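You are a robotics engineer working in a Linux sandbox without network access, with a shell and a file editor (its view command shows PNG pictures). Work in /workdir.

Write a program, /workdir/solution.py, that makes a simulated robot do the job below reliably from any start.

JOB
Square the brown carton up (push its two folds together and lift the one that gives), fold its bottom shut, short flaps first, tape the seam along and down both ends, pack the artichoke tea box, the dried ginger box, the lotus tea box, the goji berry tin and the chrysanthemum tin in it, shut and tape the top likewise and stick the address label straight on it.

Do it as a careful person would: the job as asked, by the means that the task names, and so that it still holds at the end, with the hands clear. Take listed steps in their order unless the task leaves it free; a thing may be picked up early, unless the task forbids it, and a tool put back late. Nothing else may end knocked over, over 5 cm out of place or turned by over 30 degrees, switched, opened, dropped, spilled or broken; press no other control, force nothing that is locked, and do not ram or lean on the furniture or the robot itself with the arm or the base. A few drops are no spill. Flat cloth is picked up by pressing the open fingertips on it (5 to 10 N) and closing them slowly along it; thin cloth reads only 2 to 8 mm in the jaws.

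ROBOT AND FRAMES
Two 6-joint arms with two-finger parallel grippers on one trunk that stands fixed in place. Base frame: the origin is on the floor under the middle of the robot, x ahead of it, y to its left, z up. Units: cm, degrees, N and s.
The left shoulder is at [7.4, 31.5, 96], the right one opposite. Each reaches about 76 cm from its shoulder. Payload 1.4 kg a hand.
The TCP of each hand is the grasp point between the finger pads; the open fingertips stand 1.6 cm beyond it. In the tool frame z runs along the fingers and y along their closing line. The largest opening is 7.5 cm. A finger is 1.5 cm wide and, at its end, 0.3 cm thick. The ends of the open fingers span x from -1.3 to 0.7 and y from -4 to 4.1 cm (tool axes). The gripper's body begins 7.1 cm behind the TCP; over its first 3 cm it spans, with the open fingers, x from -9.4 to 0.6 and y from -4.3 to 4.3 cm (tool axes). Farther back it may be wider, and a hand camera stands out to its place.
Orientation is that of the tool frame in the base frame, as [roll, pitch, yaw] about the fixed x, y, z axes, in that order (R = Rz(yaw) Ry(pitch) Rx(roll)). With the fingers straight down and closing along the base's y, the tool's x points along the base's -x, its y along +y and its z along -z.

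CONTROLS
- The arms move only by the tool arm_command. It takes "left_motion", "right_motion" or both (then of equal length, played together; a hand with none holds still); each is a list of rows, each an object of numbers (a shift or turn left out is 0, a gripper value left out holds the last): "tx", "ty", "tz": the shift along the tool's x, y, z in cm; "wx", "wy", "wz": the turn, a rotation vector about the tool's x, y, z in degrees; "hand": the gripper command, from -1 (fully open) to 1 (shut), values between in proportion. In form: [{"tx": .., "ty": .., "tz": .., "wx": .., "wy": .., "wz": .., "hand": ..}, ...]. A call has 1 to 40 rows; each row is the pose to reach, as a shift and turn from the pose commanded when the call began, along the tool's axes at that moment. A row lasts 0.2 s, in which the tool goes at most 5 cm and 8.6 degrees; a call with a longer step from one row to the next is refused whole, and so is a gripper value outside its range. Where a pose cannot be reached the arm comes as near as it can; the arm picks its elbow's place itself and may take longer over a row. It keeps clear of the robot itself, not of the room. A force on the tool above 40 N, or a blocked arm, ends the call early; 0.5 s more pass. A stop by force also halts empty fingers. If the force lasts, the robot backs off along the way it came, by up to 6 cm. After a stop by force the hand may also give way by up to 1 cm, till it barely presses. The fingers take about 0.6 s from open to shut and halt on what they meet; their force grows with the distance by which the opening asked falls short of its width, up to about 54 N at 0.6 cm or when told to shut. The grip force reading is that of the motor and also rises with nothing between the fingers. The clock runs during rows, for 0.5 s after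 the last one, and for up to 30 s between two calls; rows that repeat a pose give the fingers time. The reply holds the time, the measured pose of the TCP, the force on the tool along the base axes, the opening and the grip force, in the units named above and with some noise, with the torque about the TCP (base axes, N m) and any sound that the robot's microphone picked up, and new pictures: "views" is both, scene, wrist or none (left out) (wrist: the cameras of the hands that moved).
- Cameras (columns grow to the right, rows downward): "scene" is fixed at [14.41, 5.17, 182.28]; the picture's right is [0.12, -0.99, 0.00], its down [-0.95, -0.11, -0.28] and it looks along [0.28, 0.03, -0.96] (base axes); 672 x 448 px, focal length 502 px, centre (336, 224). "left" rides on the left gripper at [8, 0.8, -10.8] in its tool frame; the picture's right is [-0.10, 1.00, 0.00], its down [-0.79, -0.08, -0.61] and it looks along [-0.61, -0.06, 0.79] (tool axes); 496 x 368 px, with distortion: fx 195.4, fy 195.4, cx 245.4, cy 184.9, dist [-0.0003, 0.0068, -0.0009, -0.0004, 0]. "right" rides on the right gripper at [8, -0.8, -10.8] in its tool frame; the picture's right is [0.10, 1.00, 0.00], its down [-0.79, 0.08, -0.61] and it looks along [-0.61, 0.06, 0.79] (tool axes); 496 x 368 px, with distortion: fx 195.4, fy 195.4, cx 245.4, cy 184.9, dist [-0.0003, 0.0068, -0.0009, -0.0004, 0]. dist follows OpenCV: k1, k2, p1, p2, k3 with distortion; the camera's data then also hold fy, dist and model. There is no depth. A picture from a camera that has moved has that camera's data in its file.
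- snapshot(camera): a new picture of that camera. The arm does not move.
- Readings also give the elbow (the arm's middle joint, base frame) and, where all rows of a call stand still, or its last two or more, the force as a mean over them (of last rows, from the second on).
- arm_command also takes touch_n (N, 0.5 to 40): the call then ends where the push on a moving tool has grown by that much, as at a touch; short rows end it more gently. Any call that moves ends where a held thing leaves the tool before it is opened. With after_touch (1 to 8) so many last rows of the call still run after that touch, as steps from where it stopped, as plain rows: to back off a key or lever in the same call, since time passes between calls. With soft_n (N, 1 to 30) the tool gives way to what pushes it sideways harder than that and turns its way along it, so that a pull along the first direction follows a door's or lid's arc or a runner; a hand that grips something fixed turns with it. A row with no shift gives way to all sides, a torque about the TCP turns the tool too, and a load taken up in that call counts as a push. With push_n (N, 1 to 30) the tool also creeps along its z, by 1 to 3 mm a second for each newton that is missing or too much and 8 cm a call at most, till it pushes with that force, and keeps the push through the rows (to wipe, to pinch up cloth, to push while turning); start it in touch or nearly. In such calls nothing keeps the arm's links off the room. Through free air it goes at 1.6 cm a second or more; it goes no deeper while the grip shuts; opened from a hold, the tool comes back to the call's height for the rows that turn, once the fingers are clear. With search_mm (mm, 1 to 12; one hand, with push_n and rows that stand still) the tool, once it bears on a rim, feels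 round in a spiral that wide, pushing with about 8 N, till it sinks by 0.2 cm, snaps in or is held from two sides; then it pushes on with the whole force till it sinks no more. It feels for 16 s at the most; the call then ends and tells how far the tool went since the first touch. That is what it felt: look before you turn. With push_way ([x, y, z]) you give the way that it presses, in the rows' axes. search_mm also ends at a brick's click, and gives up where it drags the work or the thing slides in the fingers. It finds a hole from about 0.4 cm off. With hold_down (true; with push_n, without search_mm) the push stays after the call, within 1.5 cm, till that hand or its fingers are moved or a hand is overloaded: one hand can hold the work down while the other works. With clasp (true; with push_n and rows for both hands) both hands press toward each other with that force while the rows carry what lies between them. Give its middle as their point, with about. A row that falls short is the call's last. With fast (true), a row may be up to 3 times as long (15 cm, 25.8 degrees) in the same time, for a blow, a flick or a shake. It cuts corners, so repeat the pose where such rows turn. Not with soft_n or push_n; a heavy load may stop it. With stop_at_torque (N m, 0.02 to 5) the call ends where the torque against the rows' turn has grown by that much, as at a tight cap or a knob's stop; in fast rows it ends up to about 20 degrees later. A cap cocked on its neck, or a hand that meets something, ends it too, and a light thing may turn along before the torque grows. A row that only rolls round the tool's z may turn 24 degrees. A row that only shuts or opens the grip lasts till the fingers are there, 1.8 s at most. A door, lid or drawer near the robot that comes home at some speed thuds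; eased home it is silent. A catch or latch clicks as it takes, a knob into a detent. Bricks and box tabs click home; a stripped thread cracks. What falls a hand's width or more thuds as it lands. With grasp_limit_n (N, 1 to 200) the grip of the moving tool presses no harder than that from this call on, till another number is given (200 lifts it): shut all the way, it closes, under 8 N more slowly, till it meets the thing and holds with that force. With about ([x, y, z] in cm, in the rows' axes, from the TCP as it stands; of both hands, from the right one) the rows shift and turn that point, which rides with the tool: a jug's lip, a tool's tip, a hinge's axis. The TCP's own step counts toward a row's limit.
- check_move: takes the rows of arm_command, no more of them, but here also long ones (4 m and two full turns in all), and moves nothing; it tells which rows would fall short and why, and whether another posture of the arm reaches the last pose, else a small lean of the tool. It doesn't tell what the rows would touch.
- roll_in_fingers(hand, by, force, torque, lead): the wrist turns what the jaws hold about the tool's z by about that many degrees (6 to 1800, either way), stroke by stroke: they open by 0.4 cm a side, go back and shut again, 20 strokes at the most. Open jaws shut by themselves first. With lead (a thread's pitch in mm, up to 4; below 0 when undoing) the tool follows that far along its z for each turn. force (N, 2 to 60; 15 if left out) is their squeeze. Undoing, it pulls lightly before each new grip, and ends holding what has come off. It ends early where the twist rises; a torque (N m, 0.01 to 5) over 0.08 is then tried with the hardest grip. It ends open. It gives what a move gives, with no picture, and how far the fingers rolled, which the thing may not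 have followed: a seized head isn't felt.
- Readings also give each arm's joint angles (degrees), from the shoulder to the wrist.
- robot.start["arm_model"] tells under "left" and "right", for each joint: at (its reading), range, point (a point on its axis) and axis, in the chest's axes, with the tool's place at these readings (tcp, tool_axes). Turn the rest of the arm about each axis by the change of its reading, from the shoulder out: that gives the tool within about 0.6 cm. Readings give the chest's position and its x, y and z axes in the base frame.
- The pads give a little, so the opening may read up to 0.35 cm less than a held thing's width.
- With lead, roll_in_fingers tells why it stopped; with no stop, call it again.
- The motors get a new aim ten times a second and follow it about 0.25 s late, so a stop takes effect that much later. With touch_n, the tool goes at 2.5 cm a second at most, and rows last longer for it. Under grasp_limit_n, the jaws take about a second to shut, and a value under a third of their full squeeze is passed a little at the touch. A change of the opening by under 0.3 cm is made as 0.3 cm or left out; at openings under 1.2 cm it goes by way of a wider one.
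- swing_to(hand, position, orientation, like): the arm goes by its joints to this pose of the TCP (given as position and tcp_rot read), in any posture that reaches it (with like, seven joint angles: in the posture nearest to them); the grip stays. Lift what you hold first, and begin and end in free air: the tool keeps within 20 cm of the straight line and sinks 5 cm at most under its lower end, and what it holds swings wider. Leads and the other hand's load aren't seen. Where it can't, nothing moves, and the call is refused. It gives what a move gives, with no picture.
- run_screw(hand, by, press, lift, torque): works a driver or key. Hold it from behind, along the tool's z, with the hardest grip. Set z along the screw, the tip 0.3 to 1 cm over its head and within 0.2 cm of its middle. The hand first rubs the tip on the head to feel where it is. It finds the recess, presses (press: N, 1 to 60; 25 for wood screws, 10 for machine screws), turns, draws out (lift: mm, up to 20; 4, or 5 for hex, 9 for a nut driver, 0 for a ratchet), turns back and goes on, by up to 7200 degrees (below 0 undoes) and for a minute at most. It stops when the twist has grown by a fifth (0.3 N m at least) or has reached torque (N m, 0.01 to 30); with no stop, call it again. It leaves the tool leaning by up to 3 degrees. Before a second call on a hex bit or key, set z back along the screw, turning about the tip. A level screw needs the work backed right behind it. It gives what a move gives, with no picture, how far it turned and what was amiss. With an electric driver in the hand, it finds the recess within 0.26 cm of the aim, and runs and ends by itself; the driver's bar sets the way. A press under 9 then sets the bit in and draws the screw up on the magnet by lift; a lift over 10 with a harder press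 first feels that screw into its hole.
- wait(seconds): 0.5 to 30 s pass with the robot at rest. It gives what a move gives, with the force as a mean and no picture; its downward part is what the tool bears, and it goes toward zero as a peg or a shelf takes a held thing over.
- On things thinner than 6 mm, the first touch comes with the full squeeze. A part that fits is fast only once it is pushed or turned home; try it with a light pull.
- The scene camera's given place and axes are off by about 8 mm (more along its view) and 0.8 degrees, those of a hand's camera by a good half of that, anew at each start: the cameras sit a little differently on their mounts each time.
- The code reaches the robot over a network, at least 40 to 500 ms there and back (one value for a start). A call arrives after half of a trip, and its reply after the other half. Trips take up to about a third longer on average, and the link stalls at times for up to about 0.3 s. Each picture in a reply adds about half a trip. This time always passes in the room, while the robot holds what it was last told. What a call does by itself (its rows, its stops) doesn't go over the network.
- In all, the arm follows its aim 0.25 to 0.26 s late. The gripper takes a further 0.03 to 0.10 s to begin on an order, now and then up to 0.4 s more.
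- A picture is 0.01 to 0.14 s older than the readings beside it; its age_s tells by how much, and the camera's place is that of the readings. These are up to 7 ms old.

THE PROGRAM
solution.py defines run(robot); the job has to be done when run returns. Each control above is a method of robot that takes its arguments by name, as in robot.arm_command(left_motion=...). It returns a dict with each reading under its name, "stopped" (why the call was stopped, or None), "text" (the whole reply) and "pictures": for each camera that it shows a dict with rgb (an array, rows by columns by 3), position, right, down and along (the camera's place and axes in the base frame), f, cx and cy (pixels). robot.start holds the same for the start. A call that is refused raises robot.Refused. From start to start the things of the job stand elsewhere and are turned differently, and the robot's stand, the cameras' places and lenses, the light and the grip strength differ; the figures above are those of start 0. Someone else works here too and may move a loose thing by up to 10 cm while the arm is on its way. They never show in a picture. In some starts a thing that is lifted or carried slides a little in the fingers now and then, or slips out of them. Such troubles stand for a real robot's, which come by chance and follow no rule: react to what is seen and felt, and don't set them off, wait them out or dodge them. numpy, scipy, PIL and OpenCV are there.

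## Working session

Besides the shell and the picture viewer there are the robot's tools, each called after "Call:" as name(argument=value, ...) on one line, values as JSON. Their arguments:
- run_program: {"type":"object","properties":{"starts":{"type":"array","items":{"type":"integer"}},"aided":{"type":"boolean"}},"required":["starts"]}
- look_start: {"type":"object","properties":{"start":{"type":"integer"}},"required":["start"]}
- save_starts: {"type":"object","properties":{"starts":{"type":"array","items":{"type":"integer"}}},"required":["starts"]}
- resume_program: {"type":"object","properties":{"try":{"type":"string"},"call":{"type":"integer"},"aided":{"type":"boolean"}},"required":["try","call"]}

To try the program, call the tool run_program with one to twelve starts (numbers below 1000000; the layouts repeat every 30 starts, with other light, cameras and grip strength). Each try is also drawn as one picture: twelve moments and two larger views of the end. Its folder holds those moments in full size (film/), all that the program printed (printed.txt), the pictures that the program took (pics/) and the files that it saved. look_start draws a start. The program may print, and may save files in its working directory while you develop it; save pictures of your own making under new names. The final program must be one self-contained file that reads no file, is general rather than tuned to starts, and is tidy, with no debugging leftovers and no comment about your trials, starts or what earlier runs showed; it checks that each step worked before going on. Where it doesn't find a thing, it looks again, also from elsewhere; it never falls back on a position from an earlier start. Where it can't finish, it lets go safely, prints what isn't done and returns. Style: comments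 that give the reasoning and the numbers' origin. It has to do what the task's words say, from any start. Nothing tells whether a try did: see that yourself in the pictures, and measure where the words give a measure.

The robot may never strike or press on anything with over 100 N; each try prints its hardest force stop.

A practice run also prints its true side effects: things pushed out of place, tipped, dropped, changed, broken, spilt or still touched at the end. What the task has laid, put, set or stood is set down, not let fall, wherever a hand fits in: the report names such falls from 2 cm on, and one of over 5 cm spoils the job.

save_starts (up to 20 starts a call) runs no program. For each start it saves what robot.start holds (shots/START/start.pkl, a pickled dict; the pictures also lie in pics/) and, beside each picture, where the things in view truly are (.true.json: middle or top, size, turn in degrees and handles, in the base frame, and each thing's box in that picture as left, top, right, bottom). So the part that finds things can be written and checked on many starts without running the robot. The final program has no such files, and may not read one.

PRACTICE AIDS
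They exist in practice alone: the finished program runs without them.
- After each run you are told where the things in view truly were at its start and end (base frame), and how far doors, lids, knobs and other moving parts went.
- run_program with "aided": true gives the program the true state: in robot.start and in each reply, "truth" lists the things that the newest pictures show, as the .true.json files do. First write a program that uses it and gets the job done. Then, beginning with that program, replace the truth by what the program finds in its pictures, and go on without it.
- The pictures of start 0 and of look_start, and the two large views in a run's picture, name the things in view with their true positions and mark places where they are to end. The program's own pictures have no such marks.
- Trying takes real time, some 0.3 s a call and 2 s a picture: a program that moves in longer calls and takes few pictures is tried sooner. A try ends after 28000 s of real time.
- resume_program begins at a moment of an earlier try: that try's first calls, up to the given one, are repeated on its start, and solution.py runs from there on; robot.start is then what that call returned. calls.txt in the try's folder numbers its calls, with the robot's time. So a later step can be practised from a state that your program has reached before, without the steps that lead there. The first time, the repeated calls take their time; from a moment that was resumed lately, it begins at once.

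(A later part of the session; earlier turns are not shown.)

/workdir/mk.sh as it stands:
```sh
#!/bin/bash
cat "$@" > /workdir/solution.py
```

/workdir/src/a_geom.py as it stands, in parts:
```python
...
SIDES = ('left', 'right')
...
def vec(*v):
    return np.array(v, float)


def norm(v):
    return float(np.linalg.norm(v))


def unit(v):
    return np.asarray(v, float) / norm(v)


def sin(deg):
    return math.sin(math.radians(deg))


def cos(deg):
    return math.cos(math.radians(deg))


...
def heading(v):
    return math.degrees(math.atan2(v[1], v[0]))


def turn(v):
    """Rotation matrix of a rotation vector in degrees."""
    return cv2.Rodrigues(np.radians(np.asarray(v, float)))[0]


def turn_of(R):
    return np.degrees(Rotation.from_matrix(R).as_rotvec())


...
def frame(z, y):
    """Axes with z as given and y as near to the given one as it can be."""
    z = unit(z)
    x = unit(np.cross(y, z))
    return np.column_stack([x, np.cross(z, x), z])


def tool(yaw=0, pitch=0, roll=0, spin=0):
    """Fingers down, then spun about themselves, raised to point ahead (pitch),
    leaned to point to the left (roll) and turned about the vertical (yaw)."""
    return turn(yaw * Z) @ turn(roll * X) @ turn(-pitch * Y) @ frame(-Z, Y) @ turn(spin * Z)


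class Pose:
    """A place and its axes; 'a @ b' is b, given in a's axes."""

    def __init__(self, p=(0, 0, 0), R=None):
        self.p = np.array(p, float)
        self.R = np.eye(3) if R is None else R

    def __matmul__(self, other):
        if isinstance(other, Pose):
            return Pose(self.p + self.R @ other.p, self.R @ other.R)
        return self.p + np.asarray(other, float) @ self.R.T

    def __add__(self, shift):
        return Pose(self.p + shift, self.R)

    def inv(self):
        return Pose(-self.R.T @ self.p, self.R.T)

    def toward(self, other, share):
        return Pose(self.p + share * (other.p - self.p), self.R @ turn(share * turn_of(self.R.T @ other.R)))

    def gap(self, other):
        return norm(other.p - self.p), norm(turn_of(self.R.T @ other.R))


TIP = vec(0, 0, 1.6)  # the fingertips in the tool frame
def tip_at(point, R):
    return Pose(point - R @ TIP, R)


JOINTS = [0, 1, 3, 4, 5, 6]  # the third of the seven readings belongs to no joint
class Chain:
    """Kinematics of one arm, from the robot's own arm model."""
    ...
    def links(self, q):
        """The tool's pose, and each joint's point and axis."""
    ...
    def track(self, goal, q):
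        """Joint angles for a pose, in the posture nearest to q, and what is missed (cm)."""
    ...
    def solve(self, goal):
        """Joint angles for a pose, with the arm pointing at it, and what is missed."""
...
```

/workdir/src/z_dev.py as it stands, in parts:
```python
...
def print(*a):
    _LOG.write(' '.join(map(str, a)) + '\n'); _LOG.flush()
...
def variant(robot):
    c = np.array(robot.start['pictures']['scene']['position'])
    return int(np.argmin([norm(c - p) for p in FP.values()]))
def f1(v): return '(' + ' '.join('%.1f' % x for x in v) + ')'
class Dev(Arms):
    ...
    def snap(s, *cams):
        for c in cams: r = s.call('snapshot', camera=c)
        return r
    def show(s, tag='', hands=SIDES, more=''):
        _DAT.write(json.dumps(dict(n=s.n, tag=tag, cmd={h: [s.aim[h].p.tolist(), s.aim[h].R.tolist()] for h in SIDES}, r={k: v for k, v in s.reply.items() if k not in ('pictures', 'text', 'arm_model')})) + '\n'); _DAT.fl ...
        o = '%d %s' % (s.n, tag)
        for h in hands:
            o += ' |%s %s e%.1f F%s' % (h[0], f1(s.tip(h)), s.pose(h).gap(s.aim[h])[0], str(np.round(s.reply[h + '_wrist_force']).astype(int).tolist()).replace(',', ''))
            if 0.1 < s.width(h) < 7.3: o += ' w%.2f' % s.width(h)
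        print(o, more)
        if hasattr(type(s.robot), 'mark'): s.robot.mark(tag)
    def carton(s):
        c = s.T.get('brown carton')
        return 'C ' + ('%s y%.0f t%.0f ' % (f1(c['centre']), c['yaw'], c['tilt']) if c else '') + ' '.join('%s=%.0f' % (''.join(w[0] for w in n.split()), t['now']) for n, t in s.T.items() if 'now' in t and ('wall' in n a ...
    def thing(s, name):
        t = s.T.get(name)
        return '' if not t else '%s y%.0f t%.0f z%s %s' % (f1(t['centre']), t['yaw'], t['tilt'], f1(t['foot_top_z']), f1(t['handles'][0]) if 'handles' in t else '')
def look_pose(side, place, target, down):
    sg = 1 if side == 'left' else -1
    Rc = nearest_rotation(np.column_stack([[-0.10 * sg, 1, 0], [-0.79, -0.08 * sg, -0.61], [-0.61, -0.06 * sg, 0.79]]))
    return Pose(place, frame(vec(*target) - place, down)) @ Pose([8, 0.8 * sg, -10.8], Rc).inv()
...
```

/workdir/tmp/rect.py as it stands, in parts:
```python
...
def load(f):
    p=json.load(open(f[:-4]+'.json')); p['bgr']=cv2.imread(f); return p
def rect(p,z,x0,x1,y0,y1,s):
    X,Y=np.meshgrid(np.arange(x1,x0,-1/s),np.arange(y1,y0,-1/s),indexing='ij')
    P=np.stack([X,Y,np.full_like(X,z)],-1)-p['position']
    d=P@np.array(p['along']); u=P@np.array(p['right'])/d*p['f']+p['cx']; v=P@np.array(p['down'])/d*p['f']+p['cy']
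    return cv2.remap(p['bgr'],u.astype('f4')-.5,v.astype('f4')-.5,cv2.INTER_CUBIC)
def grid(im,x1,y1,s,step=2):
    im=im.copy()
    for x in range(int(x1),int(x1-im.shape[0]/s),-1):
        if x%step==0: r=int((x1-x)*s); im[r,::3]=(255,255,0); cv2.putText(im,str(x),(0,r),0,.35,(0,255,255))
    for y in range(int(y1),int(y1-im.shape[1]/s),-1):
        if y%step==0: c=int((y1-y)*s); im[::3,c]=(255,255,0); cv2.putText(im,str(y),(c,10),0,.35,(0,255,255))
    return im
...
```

View /workdir/tmp/a.png

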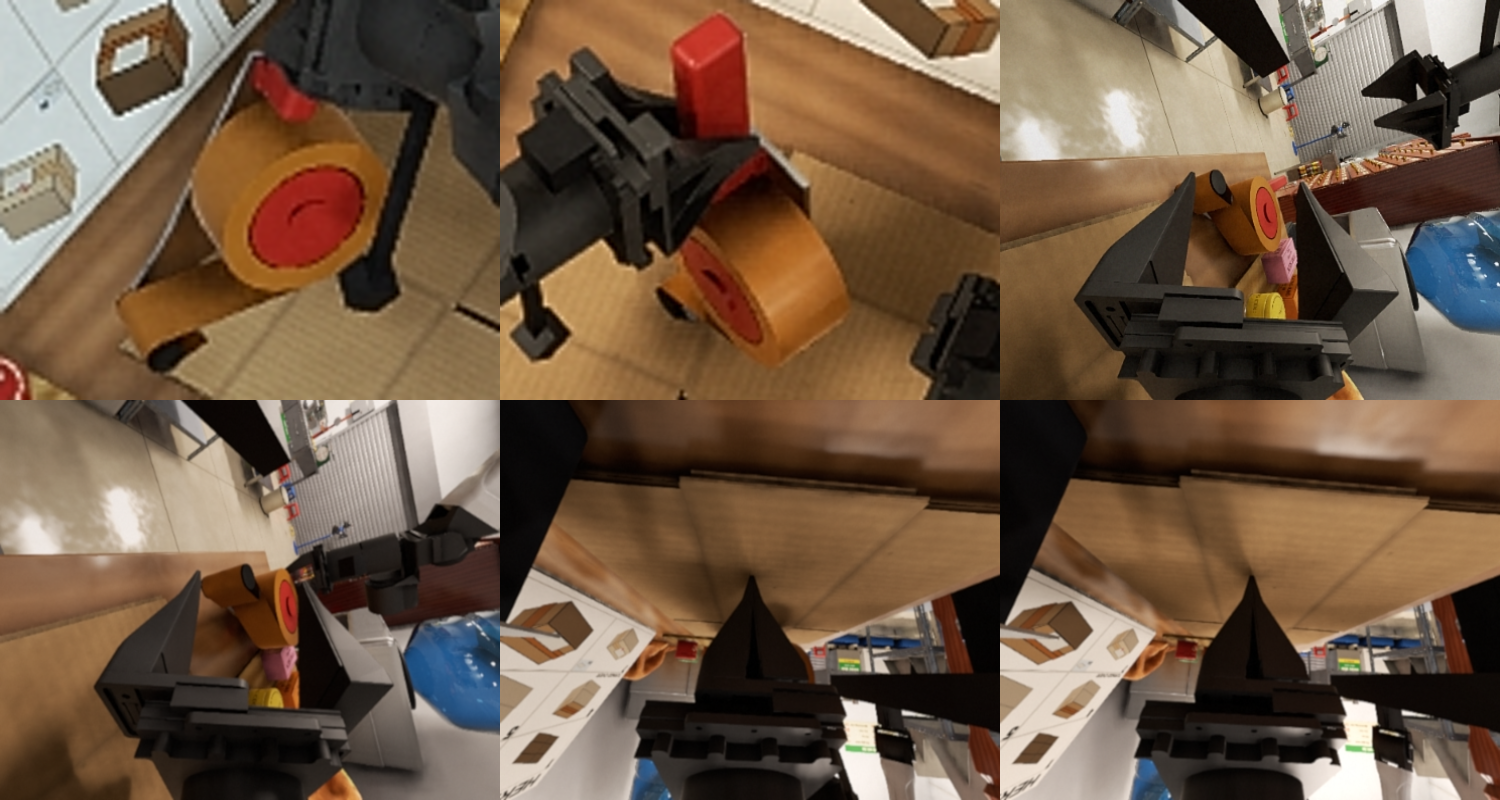

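```bash
cd /workdir; cat tmp/rect.py; python - <<'E'
import json,glob,numpy as np
o=[]
for f in glob.glob('runs/*/pics/*.json'):
    if 'true' in f or 'scene' in f: continue
    c=json.load(open(f))
    try: p=np.array(c['position']); a=np.array(c['along'])
    except: continue
    d=np.array([34.4,14.9,77])-p; n=np.linalg.norm(d)
    if d@a/n>0.7: o.append((n,f,p.round(),(d@a/n).round(2)))
o.sort(key=lambda t:t[0])
for t in o[:12]: print(t)
E
tail -1 runs/010_start29/log.txt
```

```text
import sys; sys.path.insert(0,'/workdir/src')
from x_base import *
def load(f):
    p=json.load(open(f[:-4]+'.json')); p['bgr']=cv2.imread(f); return p
def rect(p,z,x0,x1,y0,y1,s):
    X,Y=np.meshgrid(np.arange(x1,x0,-1/s),np.arange(y1,y0,-1/s),indexing='ij')
    P=np.stack([X,Y,np.full_like(X,z)],-1)-p['position']
    d=P@np.array(p['along']); u=P@np.array(p['right'])/d*p['f']+p['cx']; v=P@np.array(p['down'])/d*p['f']+p['cy']
    return cv2.remap(p['bgr'],u.astype('f4')-.5,v.astype('f4')-.5,cv2.INTER_CUBIC)
def grid(im,x1,y1,s,step=2):
    im=im.copy()
    for x in range(int(x1),int(x1-im.shape[0]/s),-1):
        if x%step==0: r=int((x1-x)*s); im[r,::3]=(255,255,0); cv2.putText(im,str(x),(0,r),0,.35,(0,255,255))
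    for y in range(int(y1),int(y1-im.shape[1]/s),-1):
        if y%step==0: c=int((y1-y)*s); im[::3,c]=(255,255,0); cv2.putText(im,str(y),(c,10),0,.35,(0,255,255))
    return im
if __name__=='__main__':
    a=grid(rect(load('/workdir/shots/12/pics/000_scene.png'),79.7,31,48,11,47,30),48,47,30)
    b=grid(rect(load('/workdir/runs/003_start0/pics/002_left.png'),79.7,31,48,16,52,30),48,47,30)
    cv2.imwrite('/workdir/tmp/a.png',np.vstack([a,b]))
(np.float64(19.578845726957454), 'runs/003_start0/pics/004_left.json', array([34., 22., 95.]), np.float64(0.77))
(np.float64(22.617767352238815), 'runs/009_start59/pics/004_right.json', array([36., -2., 92.]), np.float64(0.97))
(np.float64(22.683557921983937), 'runs/010_start29/pics/025_right.json', array([36., -2., 92.]), np.float64(0.97))
(np.float64(22.684413150884023), 'runs/010_start29/pics/038_right.json', array([36., -2., 92.]), np.float64(0.97))
(np.float64(22.697464616119575), 'runs/010_start29/pics/011_right.json', array([36., -2., 92.]), np.float64(0.97))
(np.float64(22.73600228712163), 'runs/003_start0/pics/005_left.json', array([34., 23., 98.]), np.float64(0.78))
(np.float64(22.740910272018578), 'runs/010_start59/pics/039_right.json', array([36., -2., 92.]), np.float64(0.97))
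(np.float64(22.749597798642505), 'runs/009_start29/pics/004_right.json', array([36., -2., 92.]), np.float64(0.97))
(np.float64(22.755032410436158), 'runs/010_start59/pics/025_right.json', array([36., -2., 92.]), np.float64(0.97))
(np.float64(22.775789777744258), 'runs/010_start59/pics/011_right.json', array([36., -2., 92.]), np.float64(0.97))
(np.float64(22.78246913747498), 'runs/010_start59/pics/004_right.json', array([36., -2., 92.]), np.float64(0.97))
(np.float64(22.78902367368993), 'runs/009_start89/pics/004_right.json', array([36., -2., 92.]), np.float64(0.97))
['brown carton', 'artichoke tea box', 'inside', 'dried ginger box', 'lotus tea box', 'goji berry tin', 'chrysanthemum tin', 'address label', 'right bottom flap', 'back bottom flap', 'label feeder', 'red tape gun', 'back wall', 'water cooler cool paddle', 'water cooler cold paddle', 'back top flap', 'herb order board', 'left bottom flap', 'front bottom flap', 'left wall', 'left top flap', 'front top flap', 'right wall', 'right top flap']
```

```bash
cd /workdir; python - <<'E'
import cv2,numpy as np,json,sys
sys.path.insert(0,'tmp'); from rect import *
ims=[]
for f,z in (('runs/003_start0/pics/004_left.png',79.4),('runs/003_start0/pics/005_left.png',79.4),('runs/003_start0/pics/002_left.png',79.4)):
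    ims.append(rect(load(f),z,30,44,15,29,36))
cv2.imwrite('tmp/a.png',np.hstack(ims))
E
```

```text
(no output)
```

View /workdir/tmp/a.png

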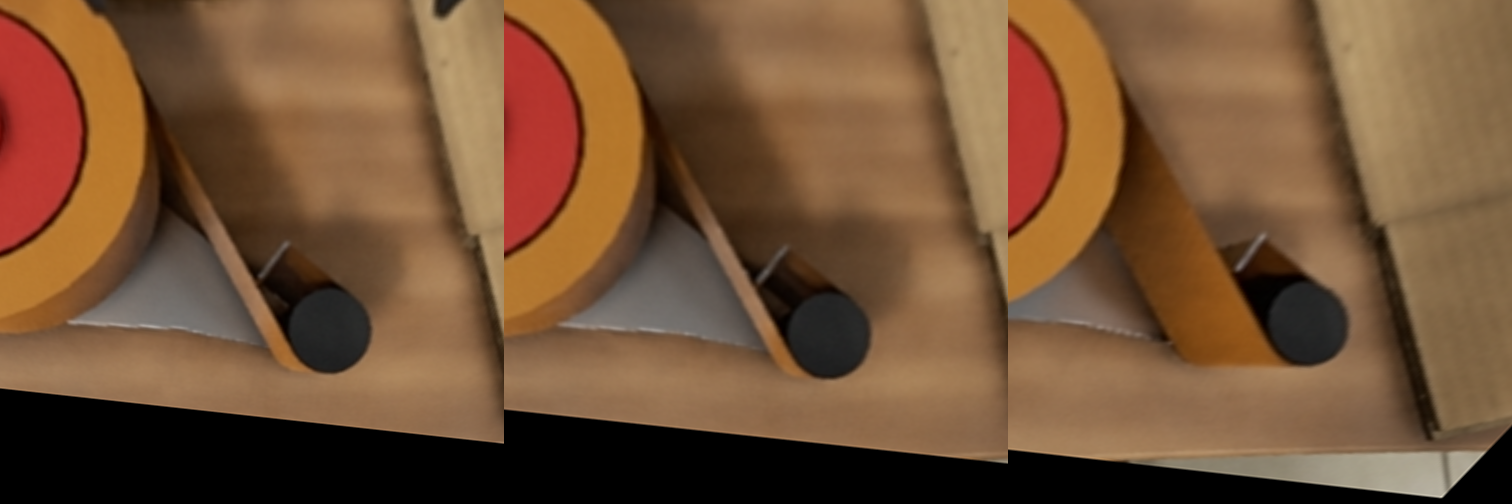

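```bash
cd /workdir; cut -c1-170 runs/010_start119/log.txt | grep -v '>>' | head -20; python - <<'E'
import json
for f in ['runs/010_start119/dat.jsonl']:
    for l in open(f):
        d=json.loads(l); T={t['name']:t for t in d['r'].get('truth',[])}
        print(d['tag'],[(n[13:],t.get('now')) for n,t in T.items() if 'now' in t and 'carton' in n][:7])
    for n,t in T.items():
        if 'carton' in n: print(t)
E
ls runs/010_start119/pics | grep png; cat shots/29/pics/000_scene.true.json | python -c "
import json,sys
for t in json.load(sys.stdin)['things']:
    if 'carton' in t['name'] or 'gun' in t['name'] or 'inside' in t['name'] or 'label' in t['name']: t.pop('box',0); print(t)"
```

```text
TRY (18, 5, 0, 22, 5, 0, 1.5) (45.2 13.5 74.4) (45.5 -26.3 74.0)
9 f6 |l (45.5 11.6 74.8) e3.1 F[-2 7 0] |r (45.3 -24.9 74.0) e2.7 F[2 -6 0] 
13 f30 |l (44.8 12.5 74.7) e0.0 F[-1 1 1] |r (44.8 -25.6 75.2) e0.0 F[-2 0 2] C (46.8 1.0 74.2) y-90 t0 lw=2 bw=178
TRY (18, 15, 0, 22, 15, 0, 2) (46.2 11.8 74.5) (45.7 -25.2 74.8)
22 f6 |l (45.2 11.7 74.5) e2.9 F[-1 7 -1] |r (44.8 -24.8 74.7) e2.5 F[-3 -4 0] 
24 f18 |l (45.1 11.2 74.6) e9.3 F[-6 17 1] |r (44.9 -24.2 76.9) e7.8 F[0 -16 1] C (46.8 1.0 74.2) y-90 t0 lw=10 bw=170
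25 th35 |l (45.0 12.0 74.4) e2.1 F[-1 4 1] |r (45.2 -22.8 82.8) e2.3 F[3 -4 0] C (46.8 1.0 74.2) y-90 t0 lw=25 bw=155
26 th55 |l (45.0 12.0 74.4) e2.1 F[-1 4 0] |r (45.5 -18.4 86.7) e1.8 F[4 -3 0] C (46.8 1.0 74.2) y-90 t0 lw=55 bw=125
27 th70 |l (45.0 12.0 74.4) e2.1 F[0 2 -1] |r (45.3 -14.1 88.9) e1.0 F[0 -2 0] C (46.8 1.0 74.2) y-90 t0 lw=74 bw=106
28 th85 |l (45.0 12.0 74.4) e2.1 F[0 3 -1] |r (45.8 -11.2 90.0) e1.9 F[-3 -5 0] C (46.8 1.0 74.2) y-90 t0 lw=90 bw=90
31 alone |l (28.6 40.0 98.5) e0.1 F[3 1 1] |r (45.1 -9.8 90.1) e0.6 F[-1 -1 0] C (46.8 5.6 77.1) y-90 t15 fbf=1 lw=34 bw=146 rw=34
32 rel |l (28.6 39.9 98.5) e0.1 F[0 -1 0] |r (45.3 -25.6 85.3) e0.1 F[-2 1 0] C (46.8 5.6 77.1) y-90 t15 fbf=1 bw=146 rw=34
f6 [('left wall', 2.0), ('right bottom flap', -0.0), ('left bottom flap', 0.0), ('back wall', 178.0), ('left top flap', 0.0), ('back bottom flap', 0.0), ('front bottom flap', 0.0)]
f30 [('left wall', 2.0), ('left bottom flap', 0.0), ('right bottom flap', -0.1), ('back wall', 178.0), ('front bottom flap', -0.0), ('back bottom flap', 0.1), ('left top flap', 0.0)]
f6 [('left wall', 2.0), ('left bottom flap', 0.0), ('right bottom flap', 0.0), ('back wall', 178.0), ('front bottom flap', 0.0), ('back bottom flap', 0.1), ('left top flap', 0.0)]
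f18 [('left wall', 10.4), ('left bottom flap', 0.0), ('right bottom flap', 0.0), ('back wall', 169.6), ('front bottom flap', 0.1), ('left top flap', 0.0), ('back bottom flap', 0.1)]
th35 [('left wall', 24.7), ('left bottom flap', 0.0), ('right bottom flap', 0.0), ('back wall', 155.3), ('left top flap', 0.0), ('back bottom flap', 0.1), ('front bottom flap', 0.1)]
th55 [('left wall', 55.0), ('left bottom flap', 0.0), ('right bottom flap', 0.0), ('back wall', 125.0), ('left top flap', 0.0), ('back bottom flap', 0.1), ('front bottom flap', 0.1)]
th70 [('left wall', 74.0), ('left bottom flap', 0.0), ('right bottom flap', 0.0), ('back wall', 106.0), ('left top flap', 0.0), ('back bottom flap', 0.1), ('front bottom flap', 0.1)]
th85 [('left wall', 90.1), ('left bottom flap', 0.0), ('right bottom flap', 0.0), ('back wall', 89.9), ('left top flap', 0.0), ('back bottom flap', 0.1), ('front bottom flap', 0.1)]
alone [('back wall', 146.2), ('back bottom flap', 0.1), ('back top flap', 0.1), ('right wall', 33.8), ('right bottom flap', 0.0), ('left wall', 33.8), ('left bottom flap', 0.1)]
rel [('right wall', 33.8), ('back wall', 146.2), ('right bottom flap', 0.0), ('back bottom flap', 0.1), ('back top flap', 0.1), ('front bottom flap', 1.3)]
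{'name': 'brown carton', 'centre': [46.8, 5.6, 77.1], 'size': [22.0, 10.1, 0.4], 'yaw': -90.0, 'tilt': 15, 'foot_top_z': [74.0, 80.2]}
{'name': 'brown carton inside', 'top': [42.3, 3.5, 84.5], 'size': [20.8, 13.8], 'yaw': -90.0}
{'name': 'brown carton right wall', 'centre': [46.7, -12.3, 76.5], 'moves': 'turns', 'axis': [-1.0, 0.01, 0.0], 'pivot': [46.7, -5.1, 74.3], 'now': 33.8, 'shut_open': [90.0, 0.0]}
{'name': 'brown carton back wall', 'centre': [46.7, -8.8, 82.2], 'moves': 'turns', 'axis': [-1.0, 0.01, 0.0], 'pivot': [46.7, -19.3, 79.1], 'now': 146.2, 'shut_open': [90.0, 0.0]}
{'name': 'brown carton right bottom flap', 'centre': [38.2, -12.2, 76.5], 'handles': [[35.2, -9.9, 75.8]], 'moves': 'turns', 'axis': [0.01, 0.95, -0.31], 'pivot': [42.0, -12.2, 76.5], 'now': 0.0, 'shut_open': [90.0, 0.0]}
{'name': 'brown carton back bottom flap', 'centre': [37.8, -8.7, 82.2], 'handles': [[34.8, -12.1, 81.2]], 'moves': 'turns', 'axis': [-0.01, -0.96, -0.27], 'pivot': [41.7, -8.7, 82.2], 'now': 0.1, 'shut_open': [90.0, 0.0]}
{'name': 'brown carton back top flap', 'centre': [55.6, -8.8, 82.2], 'handles': [[58.6, -8.8, 82.2]], 'moves': 'turns', 'axis': [0.01, 0.96, 0.27], 'pivot': [51.8, -8.8, 82.2], 'now': 0.1, 'shut_open': [90.0, 0.0]}
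{'name': 'brown carton front bottom flap', 'centre': [37.9, 5.6, 77.2], 'handles': [[35.0, 9.0, 78.2]], 'moves': 'turns', 'axis': [0.01, 0.96, 0.27], 'pivot': [41.8, 5.6, 77.1], 'now': 1.3, 'shut_open': [90.0, 0.0]}
000_left.png
000_right.png
000_scene.png
002_scene.png
035_scene.png
{'name': 'brown carton', 'centre': [46.8, 1.0, 74.2], 'size': [22.0, 10.1, 0.4], 'yaw': -90.0, 'tilt': 0, 'foot_top_z': [74.0, 74.3]}
{'name': 'brown carton inside', 'top': [42.3, 1.0, 81.8], 'size': [20.8, 13.8], 'yaw': -90.0}
{'name': 'address label', 'centre': [57.7, -31.5, 81.5], 'size': [7.6, 11.4, 0.0], 'yaw': -90.0, 'tilt': 0, 'foot_top_z': [81.4, 81.6]}
{'name': 'brown carton right bottom flap', 'centre': [38.3, -17.5, 74.4], 'handles': [[35.3, -15.1, 74.4]], 'moves': 'turns', 'axis': [0.0, 1.0, -0.03], 'pivot': [42.1, -17.5, 74.4], 'now': -0.0, 'shut_open': [90.0, 0.0]}
{'name': 'brown carton back bottom flap', 'centre': [37.9, -14.0, 75.1], 'handles': [[34.9, -17.6, 75.1]], 'moves': 'turns', 'axis': [0.0, -1.0, 0.0], 'pivot': [41.7, -14.0, 75.1], 'now': 0.0, 'shut_open': [90.0, 0.0]}
{'name': 'label feeder', 'centre': [60.3, -31.5, 77.7], 'size': [12.0, 11.8, 7.5], 'yaw': -90.0, 'tilt': 0, 'foot_top_z': [74.0, 81.5]}
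{'name': 'red tape gun', 'centre': [39.3, 29.0, 76.9], 'size': [30.7, 12.5, 5.8], 'yaw': -90.0, 'tilt': 0, 'foot_top_z': [74.0, 79.8], 'handles': [[37.6, 38.4, 76.9]]}
{'name': 'brown carton back wall', 'centre': [46.8, -14.0, 75.1], 'moves': 'turns', 'axis': [-1.0, 0.0, 0.0], 'pivot': [46.8, -25.0, 74.9], 'now': 178.0, 'shut_open': [90.0, 0.0]}
{'name': 'brown carton back top flap', 'centre': [55.7, -14.0, 75.1], 'handles': [[58.7, -14.0, 75.1]], 'moves': 'turns', 'axis': [0.0, 1.0, 0.0], 'pivot': [51.9, -14.0, 75.1], 'now': 0.0, 'shut_open': [90.0, 0.0]}
```

```bash
cd /workdir; python - <<'E'
import cv2,numpy as np,json,sys
sys.path.insert(0,'tmp'); from rect import *
ims=[]
for f in ('runs/010_start29/pics/000_scene.png','runs/010_start29/pics/059_scene.png','runs/010_start29/pics/074_scene.png'):
    ims.append(grid(rect(load(f),75,30,62,-26,14,12),62,14,12,10))
cv2.imwrite('tmp/a.png',np.hstack(ims))
for l in open('runs/010_start29/dat.jsonl'):
    d=json.loads(l)
    if d['tag'] in('draw','touch'):
        T={t['name']:t for t in d['r'].get('truth',[])}; print(T.get('red tape gun'), d['r']['left_tcp_rot'],d['r']['left_ft_torque'])
E
```

```text
{'name': 'red tape gun', 'centre': [42.4, -10.2, 91.4], 'size': [30.7, 12.5, 5.8], 'yaw': -144.0, 'tilt': 84, 'foot_top_z': [74.9, 108.0], 'handles': [[45.1, -7.4, 100.1]]} [-119.2, 76.7, -148.8] [0.05, 0.09, 0.01]
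{'name': 'red tape gun', 'centre': [43.3, -11.1, 91.4], 'size': [30.7, 12.5, 5.8], 'yaw': -122.0, 'tilt': 89, 'foot_top_z': [75.0, 107.9], 'handles': [[45.4, -7.6, 100.0]]} [-96.8, 76.3, -126.5] [-0.04, -0.18, -0.09]
{'name': 'red tape gun', 'centre': [44.1, -9.6, 91.5], 'size': [30.7, 12.5, 5.8], 'yaw': -122.0, 'tilt': 90, 'foot_top_z': [75.0, 108.0], 'handles': [[46.4, -5.8, 99.9]]} [-94.7, 74.4, -125.7] [-0.26, 0.07, -0.01]
{'name': 'red tape gun', 'centre': [45.5, -7.1, 91.5], 'size': [30.7, 12.5, 5.8], 'yaw': -122.0, 'tilt': 90, 'foot_top_z': [75.0, 108.0], 'handles': [[47.9, -3.3, 99.9]]} [-94.5, 73.9, -125.4] [-0.33, 0.03, 0.01]
{'name': 'red tape gun', 'centre': [47.1, -4.4, 91.5], 'size': [30.7, 12.5, 5.8], 'yaw': -123.0, 'tilt': 89, 'foot_top_z': [74.9, 108.1], 'handles': [[49.5, -0.6, 99.8]]} [-95.2, 73.6, -126.4] [-0.38, 0.0, 0.04]
{'name': 'red tape gun', 'centre': [48.8, -1.5, 91.5], 'size': [30.7, 12.5, 5.8], 'yaw': -123.0, 'tilt': 89, 'foot_top_z': [74.9, 108.0], 'handles': [[51.2, 2.4, 99.8]]} [-96.7, 73.8, -127.0] [-0.19, 0.09, 0.01]
```

View /workdir/tmp/a.png

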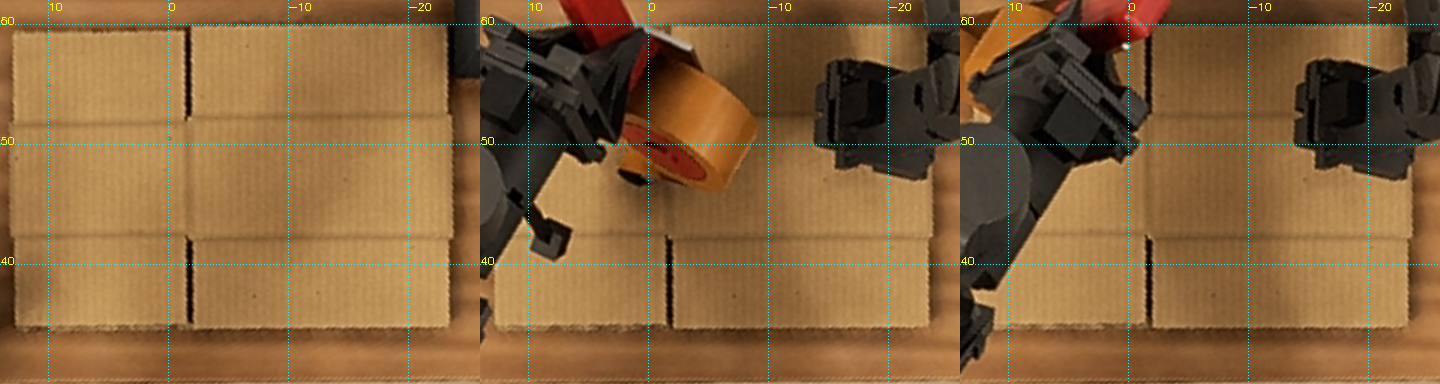

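```bash
cd /workdir; cat > tmp/fitload.py <<'E'
import json,pickle,numpy as np
exec(open('src/a_geom.py').read())
D=[]
for st,grips in ((29,{0:(0,-1,-19.5)}),(59,{0:(15,-1,-19.5)})):
    s=pickle.load(open('shots/%d/start.pkl'%st,'rb')); ch=Chain(s,'left'); al,dz,u=grips[0]
    H=Pose([u,3.1,dz],frame([sin(al),0,-cos(al)],-Y))
    for l in open('runs/010_start%d/dat.jsonl'%st):
        d=json.loads(l)
        if d['n']>=29 and d['tag'] in('wait','over','lift') and d['n']!=29:
            q=np.array(d['r']['left_joint angles'])[JOINTS]; c=Pose(d['cmd']['left'][0],np.array(d['cmd']['left'][1])); qc,_=ch.track(c,q)
            D.append((ch,q,qc-q,H.inv(),d['tag']))
def res(p,show=0):
    o=[]
    for ch,q,dq,Hi,tag in D:
        now,pts,ax=ch.links(q); t=np.cross(ax,((now@Hi)@p[:3]-pts)/100)@(4.9*Z)
        e=np.degrees(t/vec(80,80,80,10,10,10))
        if show: print(tag,dq.round(1),e.round(1))
        o+=list(dq-e)
    return o
r=least_squares(res,[-11,4,0]); print(r.x); res(r.x,1)
E
python tmp/fitload.py
```

```text
[-17.5521129    3.8249084    1.63679323]
lift [ 0.1 -1.3 -0.9  0.6 -1.5  0. ] [ 0.  -1.  -0.6  0.3 -1.7 -0.1]
lift [ 0.1 -1.4 -0.8  0.4 -1.6  0. ] [ 0.  -1.  -0.7  0.3 -1.7 -0.1]
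wait [ 0.1 -1.4 -0.8  0.5 -1.6  0. ] [ 0.  -1.  -0.7  0.3 -1.7 -0.1]
over [ 0.1 -1.1 -1.3 -5.2  0.4  0.9] [ 0.  -1.7 -1.5 -5.7  0.1  0.6]
lift [-0.2 -0.9 -1.   1.1 -2.5 -0.3] [ 0.  -1.  -0.5  1.1 -2.7 -0.1]
lift [-0.3 -1.3 -0.7  1.1 -2.8 -0.3] [ 0.  -1.  -0.6  1.1 -2.7 -0.1]
wait [-0.  -1.4 -0.6  1.1 -2.8 -0.3] [ 0.  -1.  -0.6  1.1 -2.7 -0.1]
over [-0.2 -2.4 -0.  -5.8 -0.1  0.6] [ 0.  -1.7 -1.5 -5.   0.1  0.6]
```

```bash
cd /workdir; python - <<'E'
import re
s=open('src/a_geom.py').read()
s=s.replace('''    def __init__(self, p=(0, 0, 0), R=None):
        self.p = np.array(p, float)
        self.R = np.eye(3) if R is None else R
''','''    def __init__(self, p=(0, 0, 0), R=None):
        self.p = np.array(p, float)
        self.R = np.eye(3) if R is None else R
        self.push = None

    def pushing(self, force, at=None):
        """This pose for a hand that is to push with a force (base axes) at a point of the tool."""
        pose = Pose(self.p, self.R)
        pose.push = (np.asarray(force, float), TIP if at is None else at)
        return pose
''')
open('src/a_geom.py','w').write(s)
E
cat > src/b_move.py <<'E'


# The joints act as springs (N m per radian; from how far the tool gives under a known force).
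STIFFNESS = vec(80, 80, 80, 10, 10, 10)
ROW_S = 0.2


class Arms:
    """Moves the arms to poses in the base frame. The joints are soft, so the pose sent (the
    aim) lies beyond the pose wanted (the goal) by what the push and the load will bend them."""

    def __init__(self, robot, start):
        self.robot = robot
        self.chain = {s: Chain(start, s) for s in SIDES}
        self.reply = robot.start
        self.goal = {s: self.pose(s) for s in SIDES}
        self.aim = dict(self.goal)
        self.load = dict.fromkeys(SIDES)  # weight as an upward force, and its point in the tool frame

    def call(self, control, **args):
        reply = getattr(self.robot, control)(**args)
        if control != 'snapshot':
            self.reply = reply
        return reply

    def pose(self, side):
        angles = self.reply[side + '_tcp_rot']
        return Pose(self.reply[side + '_position'], Rotation.from_euler('xyz', angles, degrees=True).as_matrix())

    def tip(self, side):
        return self.pose(side) @ TIP

    def joints(self, side):
        return np.array(self.reply[side + '_joint angles'])[JOINTS]

    def width(self, side):
        return self.reply[side + '_width']

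    def aims(self, side, goals):
        chain, q, aims = self.chain[side], self.joints(side), []
        for goal in goals:
            pushes = [push for push in (goal.push, self.load[side]) if push]
            if pushes:
                q, _ = chain.track(goal, q)
                now, points, axes = chain.links(q)
                torque = sum(np.cross(axes, (now @ at - points) / 100) @ force for force, at in pushes)
                goal = chain.pose(q + np.degrees(torque / STIFFNESS)) @ now.inv() @ goal
            aims.append(goal)
        return aims

    def move(self, speed=20, spin=40, opening=None, rest=0, **args):
        """Straight lines through the poses given as left= and right= (cm/s, degrees/s).
        Returns why the robot stopped, or None."""
        goals = {s: args.pop(s) for s in SIDES if s in args}
        goals = {s: [g] if isinstance(g, Pose) else g for s, g in goals.items()}
        ways = {s: self.aims(s, g) for s, g in goals.items()}
        rows = {s: [self.aim[s]] for s in ways}
        for k in range(max(map(len, ways.values()))):
            legs = {s: (rows[s][-1], way[min(k, len(way) - 1)]) for s, way in ways.items()}
            far, round_ = np.max([a.gap(b) for a, b in legs.values()], axis=0)
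            count = max(1, math.ceil(max(far / speed, round_ / spin) / ROW_S - 1e-6))
            for s, (a, b) in legs.items():
                rows[s] += [a.toward(b, (i + 1) / count) for i in range(count)]
        rows = {s: r[1:] + r[-1:] * rest for s, r in rows.items()}
        for first in range(0, len(next(iter(rows.values()))), 40):
            part = {s: r[first:first + 40] for s, r in rows.items()}
            motions = {s + '_motion': [self.row(s, p, opening) for p in part[s]] for s in part}
            reply = self.call('arm_command', **motions, **args)
            for s in part:
                self.goal[s], self.aim[s] = goals[s][-1], part[s][-1]
                if reply['stopped'] or s + ' hand out of reach' in reply['text']:
                    self.goal[s] = self.pose(s)
                    self.aim[s], = self.aims(s, [self.goal[s]])
            if reply['stopped']:
                return reply['stopped']
        return None

    def row(self, side, pose, opening):
        step = self.aim[side].inv() @ pose
        row = dict(zip(('tx', 'ty', 'tz', 'wx', 'wy', 'wz'), map(float, np.r_[step.p, turn_of(step.R)].round(4))))
        if opening and side in opening:
            row['hand'] = float(np.clip(1 - 2 * opening[side] / 7.5, -1, 1))
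        return row

    def grip(self, side, opening, **args):
        return self.move(**{side: self.goal[side]}, opening={side: opening}, rest=2, **args)

    def by_joints(self, side, *goals):
        """Poses along the way on which the joints turn evenly from goal to goal."""
        chain, way = self.chain[side], [self.goal[side]]
        q, _ = chain.track(way[0], self.joints(side))
        for goal in goals:
            end, _ = chain.solve(goal)
            fine = [chain.pose(q + t * (end - q)) for t in np.linspace(0, 1, 81)[1:]]
            for pose, after in zip(fine, fine[1:]):
                far, round_ = way[-1].gap(after)
                if far > 3.8 or round_ > 7.5:
                    way.append(pose)
            way.append(goal)
            q = end
        return way[1:]

    def travel(self, opening=None, **goals):
        ways = {s: self.by_joints(s, *([g] if isinstance(g, Pose) else g)) for s, g in goals.items()}
        return self.move(**ways, opening=opening)
E
sed -i 's/s.pose(h).gap(s.aim\[h\])\[0\]/s.pose(h).gap(s.goal[h])[0]/' src/z_dev.py
cat > exp/e7.py <<'E'
HOME = dict(left=Pose([28, 40, 100], tool(0, 20)), right=Pose([28, -40, 100], tool(0, 20)))
def theta(x):
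    v = [180 - t['now'] if n == 'back wall' else t['now'] for n, t in x.new.items() if n.endswith(' wall') and 'now' in t]
    return v[0] if v else -1
def squaring(x, tries):
    x.T.setdefault('brown carton', dict(centre=[46.8, 1, 74.2], yaw=-90, tilt=0)); x.travel(opening=dict(left=0, right=0), **HOME); x.snap('scene')
    for k, (lr, lg, rr, rg, lift) in enumerate(tries):
        c = vec(*x.T['brown carton']['centre'][:2], 74); Q = turn((x.T['brown carton']['yaw'] + 90) * Z); ey = Q @ Y; yaw = heading(Q @ X)
        RL, RR = tool(yaw, 0, -lr), tool(yaw, 0, rr)
        # the tip point: inner tip edge at the fold, outer tip edge on the table
        A = c + ey * (11 + (0.3 + lg / 2) * cos(lr)) + Z * (0.3 + lg / 2) * sin(lr)
        C = c - ey * (26 + (0.3 + rg / 2) * cos(rr)) + Z * (0.3 + rg / 2) * abs(sin(rr))
        L = lambda P, f=0, d=0: tip_at(P, RL).pushing(-f * ey - d * Z)
        R = lambda P, f=0, d=0: tip_at(P, RR).pushing(f * ey - d * Z)
        if k == 0: x.travel(left=L(A + 1.2 * ey + 10 * Z), right=R(C - 1.2 * ey + 10 * Z))
        x.move(left=L(A + 1.0 * ey + 1.5 * Z), right=R(C - 1.0 * ey + 1.5 * Z), speed=15, opening=dict(left=lg, right=rg), rest=2)
        x.move(left=L(A + 1.0 * ey, 0, 5), right=R(C - 1.0 * ey, 0, 5), speed=5)
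        print('TRY', (lr, lg, rr, rg, lift), f1(x.tip('left') - A), f1(x.tip('right') - C), x.width('left'), x.width('right'))
        A[2], C[2] = x.tip('left')[2], x.tip('right')[2]
        x.move(left=L(A, 3, 3), right=R(C, 3, 1), speed=4); x.move(left=L(A, 6, 3), right=R(C, 6, 0), speed=6)
        o = ' '; 
        for f in (7, 10, 13, 16, 20, 24):
            x.move(left=L(A, f, 3), right=R(C + lift * Z, f), speed=6, rest=2)
            o += '%d:%.1f/%.1f ' % (f, theta(x), x.tip('right')[2] - C[2])
            if theta(x) > 6 or norm(x.tip('left') - x.tip('right')) < 35: break
        x.show('f%d' % f, more=o)
        if theta(x) > 6 and k >= len(tries) - 2: return c, ey, A, C, L, yaw
        x.move(left=[L(A, 4, 3), L(A, 0, 2)], right=[R(C, 4), R(C)], speed=8)
        x.move(left=L(A + ey + 2 * Z), right=R(C - ey + 2 * Z), speed=10)
def erect(x, c, ey, A, C, L, yaw):
    B = c - 11 * ey + 0.35 * Z
    arc = lambda th, r=15.3: r * (-cos(th) * ey + sin(th) * Z)
    R = lambda P, f, rho: tip_at(P, tool(yaw, 0, rho)).pushing(f)
    ref = x.tip('right') - (B + arc(theta(x))); print('ref', ref)
    for th in (25, 45, 65, 85):
        x.move(left=L(A, 4, 3), right=R(B + arc(th) - .3 * Z, 4 * unit(A - B - arc(th)), -th / 3), speed=8); x.show('th%d' % th, more=x.carton())
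    sh = -8 * ey; B = B + sh; A = A + sh
    x.move(left=L(A, 4, 1), right=R(B + arc(85) - .3 * Z, 4 * unit(A - B - arc(85)), -28), speed=5); x.show('shift', more=x.carton())
    x.move(left=L(A, 3, 1), right=R(B + arc(92) - .3 * Z, 3 * ey - 9 * Z, -35), speed=5); x.show('press', more=x.carton()); x.snap('scene')
    x.move(left=[L(A + 2 * ey + 2 * Z), L(A + 4 * ey + 14 * Z)], speed=15); x.travel(left=look_pose('left', vec(28, 22, 100), (45, -8, 80), Z)); x.show('alone', more=x.carton()); x.snap('left')
    for top in (115, 135, 150):
        for th in range(top - 20, top + 1, 10):
            x.move(right=R(B + arc(th) - .3 * Z, 2 * ey - 8 * Z, -35), speed=6); x.show('th%d' % th, ['right'], more=x.carton())
        x.snap('left')
    for th in (130, 110, 100, 90, 80):
        x.move(right=R(B + arc(th, 16.5), 0 * Z, -35), speed=6); x.show('back%d' % th, ['right'], more=x.carton())
    x.move(right=x.goal['right'] + 8 * Z); x.show('free', ['right'], x.carton()); x.call('wait', seconds=5); x.show('free', ['right'], x.carton()); x.snap('left', 'scene')
HAND = Pose([-18.5, 3.1, -1], frame([sin(10), 0, -cos(10)], -Y))
def gun_truth(x):
    t = x.T['red tape gun']; return x.thing('red tape gun')
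def EG(x, trials):
    x.travel(right=HOME['right'], left=Pose([30, 40, 98], tool(45, 10))); x.snap('scene')
    t = x.T['red tape gun']; G0 = Pose(t['centre'], turn(t['yaw'] * Z)) @ Pose([14.1, -4.9, 0])
    x.travel(left=G0 @ HAND + 9 * Z, opening=dict(left=5)); x.move(left=G0 @ HAND, speed=8); x.grip('left', 0)
    x.load['left'] = (4.9 * Z, HAND.inv() @ vec(-15.5, 3.8, 0)); x.move(left=G0 @ HAND + 14 * Z, speed=8); x.show('lift', ['left'], gun_truth(x))
    psi = 60; d = vec(cos(psi), sin(psi), 0); n = np.cross(Z, d); roller = HAND.inv().p
    def G(P, lean, f=0):
        uu = -Z * cos(lean) - d * sin(lean); return (Pose(P, np.column_stack([uu, np.cross(n, uu), n])) @ HAND).pushing(-f * Z, roller)
    x.travel(left=G(vec(45, -10, 84), 10), right=look_pose('right', vec(52, -27, 88), (43, -3, 72), -X + Z * .5))
    for (P, lean, f, s) in trials:
        P = vec(*P, 76.45); print('TRIAL', P, lean, f, s)
        x.move(left=G(P + 4 * Z, lean), speed=12, spin=30); x.show('over', ['left'])
        x.move(left=G(P, lean, f), speed=5, rest=3); x.show('press', ['left'], gun_truth(x)); x.snap('right')
        x.move(left=G(P + s * d, lean, f), speed=4); x.show('draw', ['left'], x.carton())
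        x.move(left=G(P + s * d + 5 * Z, lean), speed=5); x.show('up', ['left'], x.carton()); x.snap('right')
    x.snap('scene')
def main(robot):
    x = Dev(robot); V = variant(robot)
    if V == 0: EG(x, [((43, -14), -20, 8, 7), ((43, -10), 0, 18, 7), ((40, -12), 40, 8, 7), ((46, -6), 0, 8, -7)])
    elif V == 2: EG(x, [((43, -10), -34, 8, 7), ((43, -10), -42, 8, 7), ((40, -12), 60, 8, 7)])
    else:
        r = squaring(x, {3: [(35, 0, 35, 0.9, 2), (25, 0, 0, 0, 2), (45, 0, 0, 0, 2), (0, 0, 35, 0.9, 2), (35, 0, 20, 1.9, 2), (35, 0, 0, 0, 2), (25, 0, 10, 0, 2)],
                         5: [(35, 0, 0, 0, 1), (35, 0, 0, 0, 3), (35, 0, 10, 0, 2), (20, 0.5, 0, 0, 2), (35, 0, 35, 0.9, 2), (35, 0, 0, 0, 2), (25, 0, 10, 0, 2)]}[V])
        if r: erect(x, *r)
E
./mk.sh src/a_geom.py src/b_move.py src/z_dev.py exp/e7.py; python tmp/fake.py 29,89,119 2>&1 | tail -30
```

```text
== 29 t=68 calls 32
>> 7  right hand out of reach row 19 0.7 q[   8.   27.  127.   -4.   55. -118.] CLEAR right joint=-1.0 <8 over |l (41.>
>> 8  CLEAR right joint=-1.0 arms=-3.9 <8 over |l (41.>
>> 15  CLEAR right joint=-1.0 arms=-0.4 <15 press |l (4>
>> 29  CLEAR right joint=-1.0 arms=-0.9 <29 draw |l (42>
== 89 t=52 calls 26
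>> 7  right hand out of reach row 19 0.7 q[   8.   27.  127.   -4.   55. -118.] CLEAR right joint=-1.0 <8 over |l (39.>
>> 8  CLEAR right joint=-1.0 arms=-4.6 <8 over |l (39.>
>> 15  CLEAR left plate=0.6 right joint=-1.0 arms=-4.7 <15 press |l (3>
== 119 t=80 calls 52
>> 5  CLEAR left table=0.8 right table=0.9 <8 f7 |l (46.2 >
>> 9  CLEAR left table=0.1 right table=0.8 <15 f7 |l (46.4>
>> 16  CLEAR left table=0.4 right table=1.4 <22 f7 |l (46.0>
>> 19  CLEAR left table=0.6 right table=1.4 <22 f7 |l (46.0>
>> 23  CLEAR left table=-0.2 right table=1.4 <29 f7 |l (47.0>
>> 26  CLEAR left table=1.3 right table=0.9 <29 f7 |l (47.0>
>> 30  CLEAR left table=0.8 right table=1.0 <36 f7 |l (46.1>
>> 37  CLEAR left table=0.2 right table=1.4 <43 f7 |l (46.0>
>> 40  CLEAR left table=0.9 right table=1.4 <43 f7 |l (46.0>
>> 44  CLEAR left table=0.3 right table=1.6 <50 f7 |l (46.3>
>> 47  CLEAR left table=1.1 right table=1.4 <50 f7 |l (46.3>
>> 51  CLEAR left table=0.6 right table=1.6 <>
```

```bash
cd /workdir; sed -i "s/, right=look_pose('right', vec(52, -27, 88), (43, -3, 72), -X + Z \* .5))/, right=look_pose('right', vec(30, -34, 92), (45, -6, 84), Z))/; s/gun_truth(x)); x.snap('right')/gun_truth(x))/; s/x.carton()); x.snap('right')/x.carton()); x.snap('right', 'scene')/" exp/e7.py; ./mk.sh src/a_geom.py src/b_move.py src/z_dev.py exp/e7.py; python tmp/fake.py 29,89 2>&1 | tail -30
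```

```text
== 29 t=68 calls 32
>> 8  CLEAR arms=-2.7 <8 over |l (41.>
== 89 t=52 calls 26
>> 8  CLEAR arms=-0.9 <8 over |l (39.>
>> 15  CLEAR left plate=0.6 arms=-0.8 <15 press |l (3>
```

```bash
cd /workdir; sed -i "s/vec(30, -34, 92), (45, -6, 84), Z)/vec(32, -42, 92), (45, -8, 86), Z)/; s/((43, -10), -34, 8, 7), ((43, -10), -42, 8, 7)/((45, -8), -34, 8, 7), ((47, -6), -42, 8, 7)/" exp/e7.py; ./mk.sh src/a_geom.py src/b_move.py src/z_dev.py exp/e7.py; python tmp/fake.py 29,89 2>&1 | tail -30
```

```text
== 29 t=68 calls 32
>> 9  CLEAR arms=0.8 <9 press |l (40>
== 89 t=52 calls 26
>> 14  CLEAR arms=1.7 <14 over |l (42>
```

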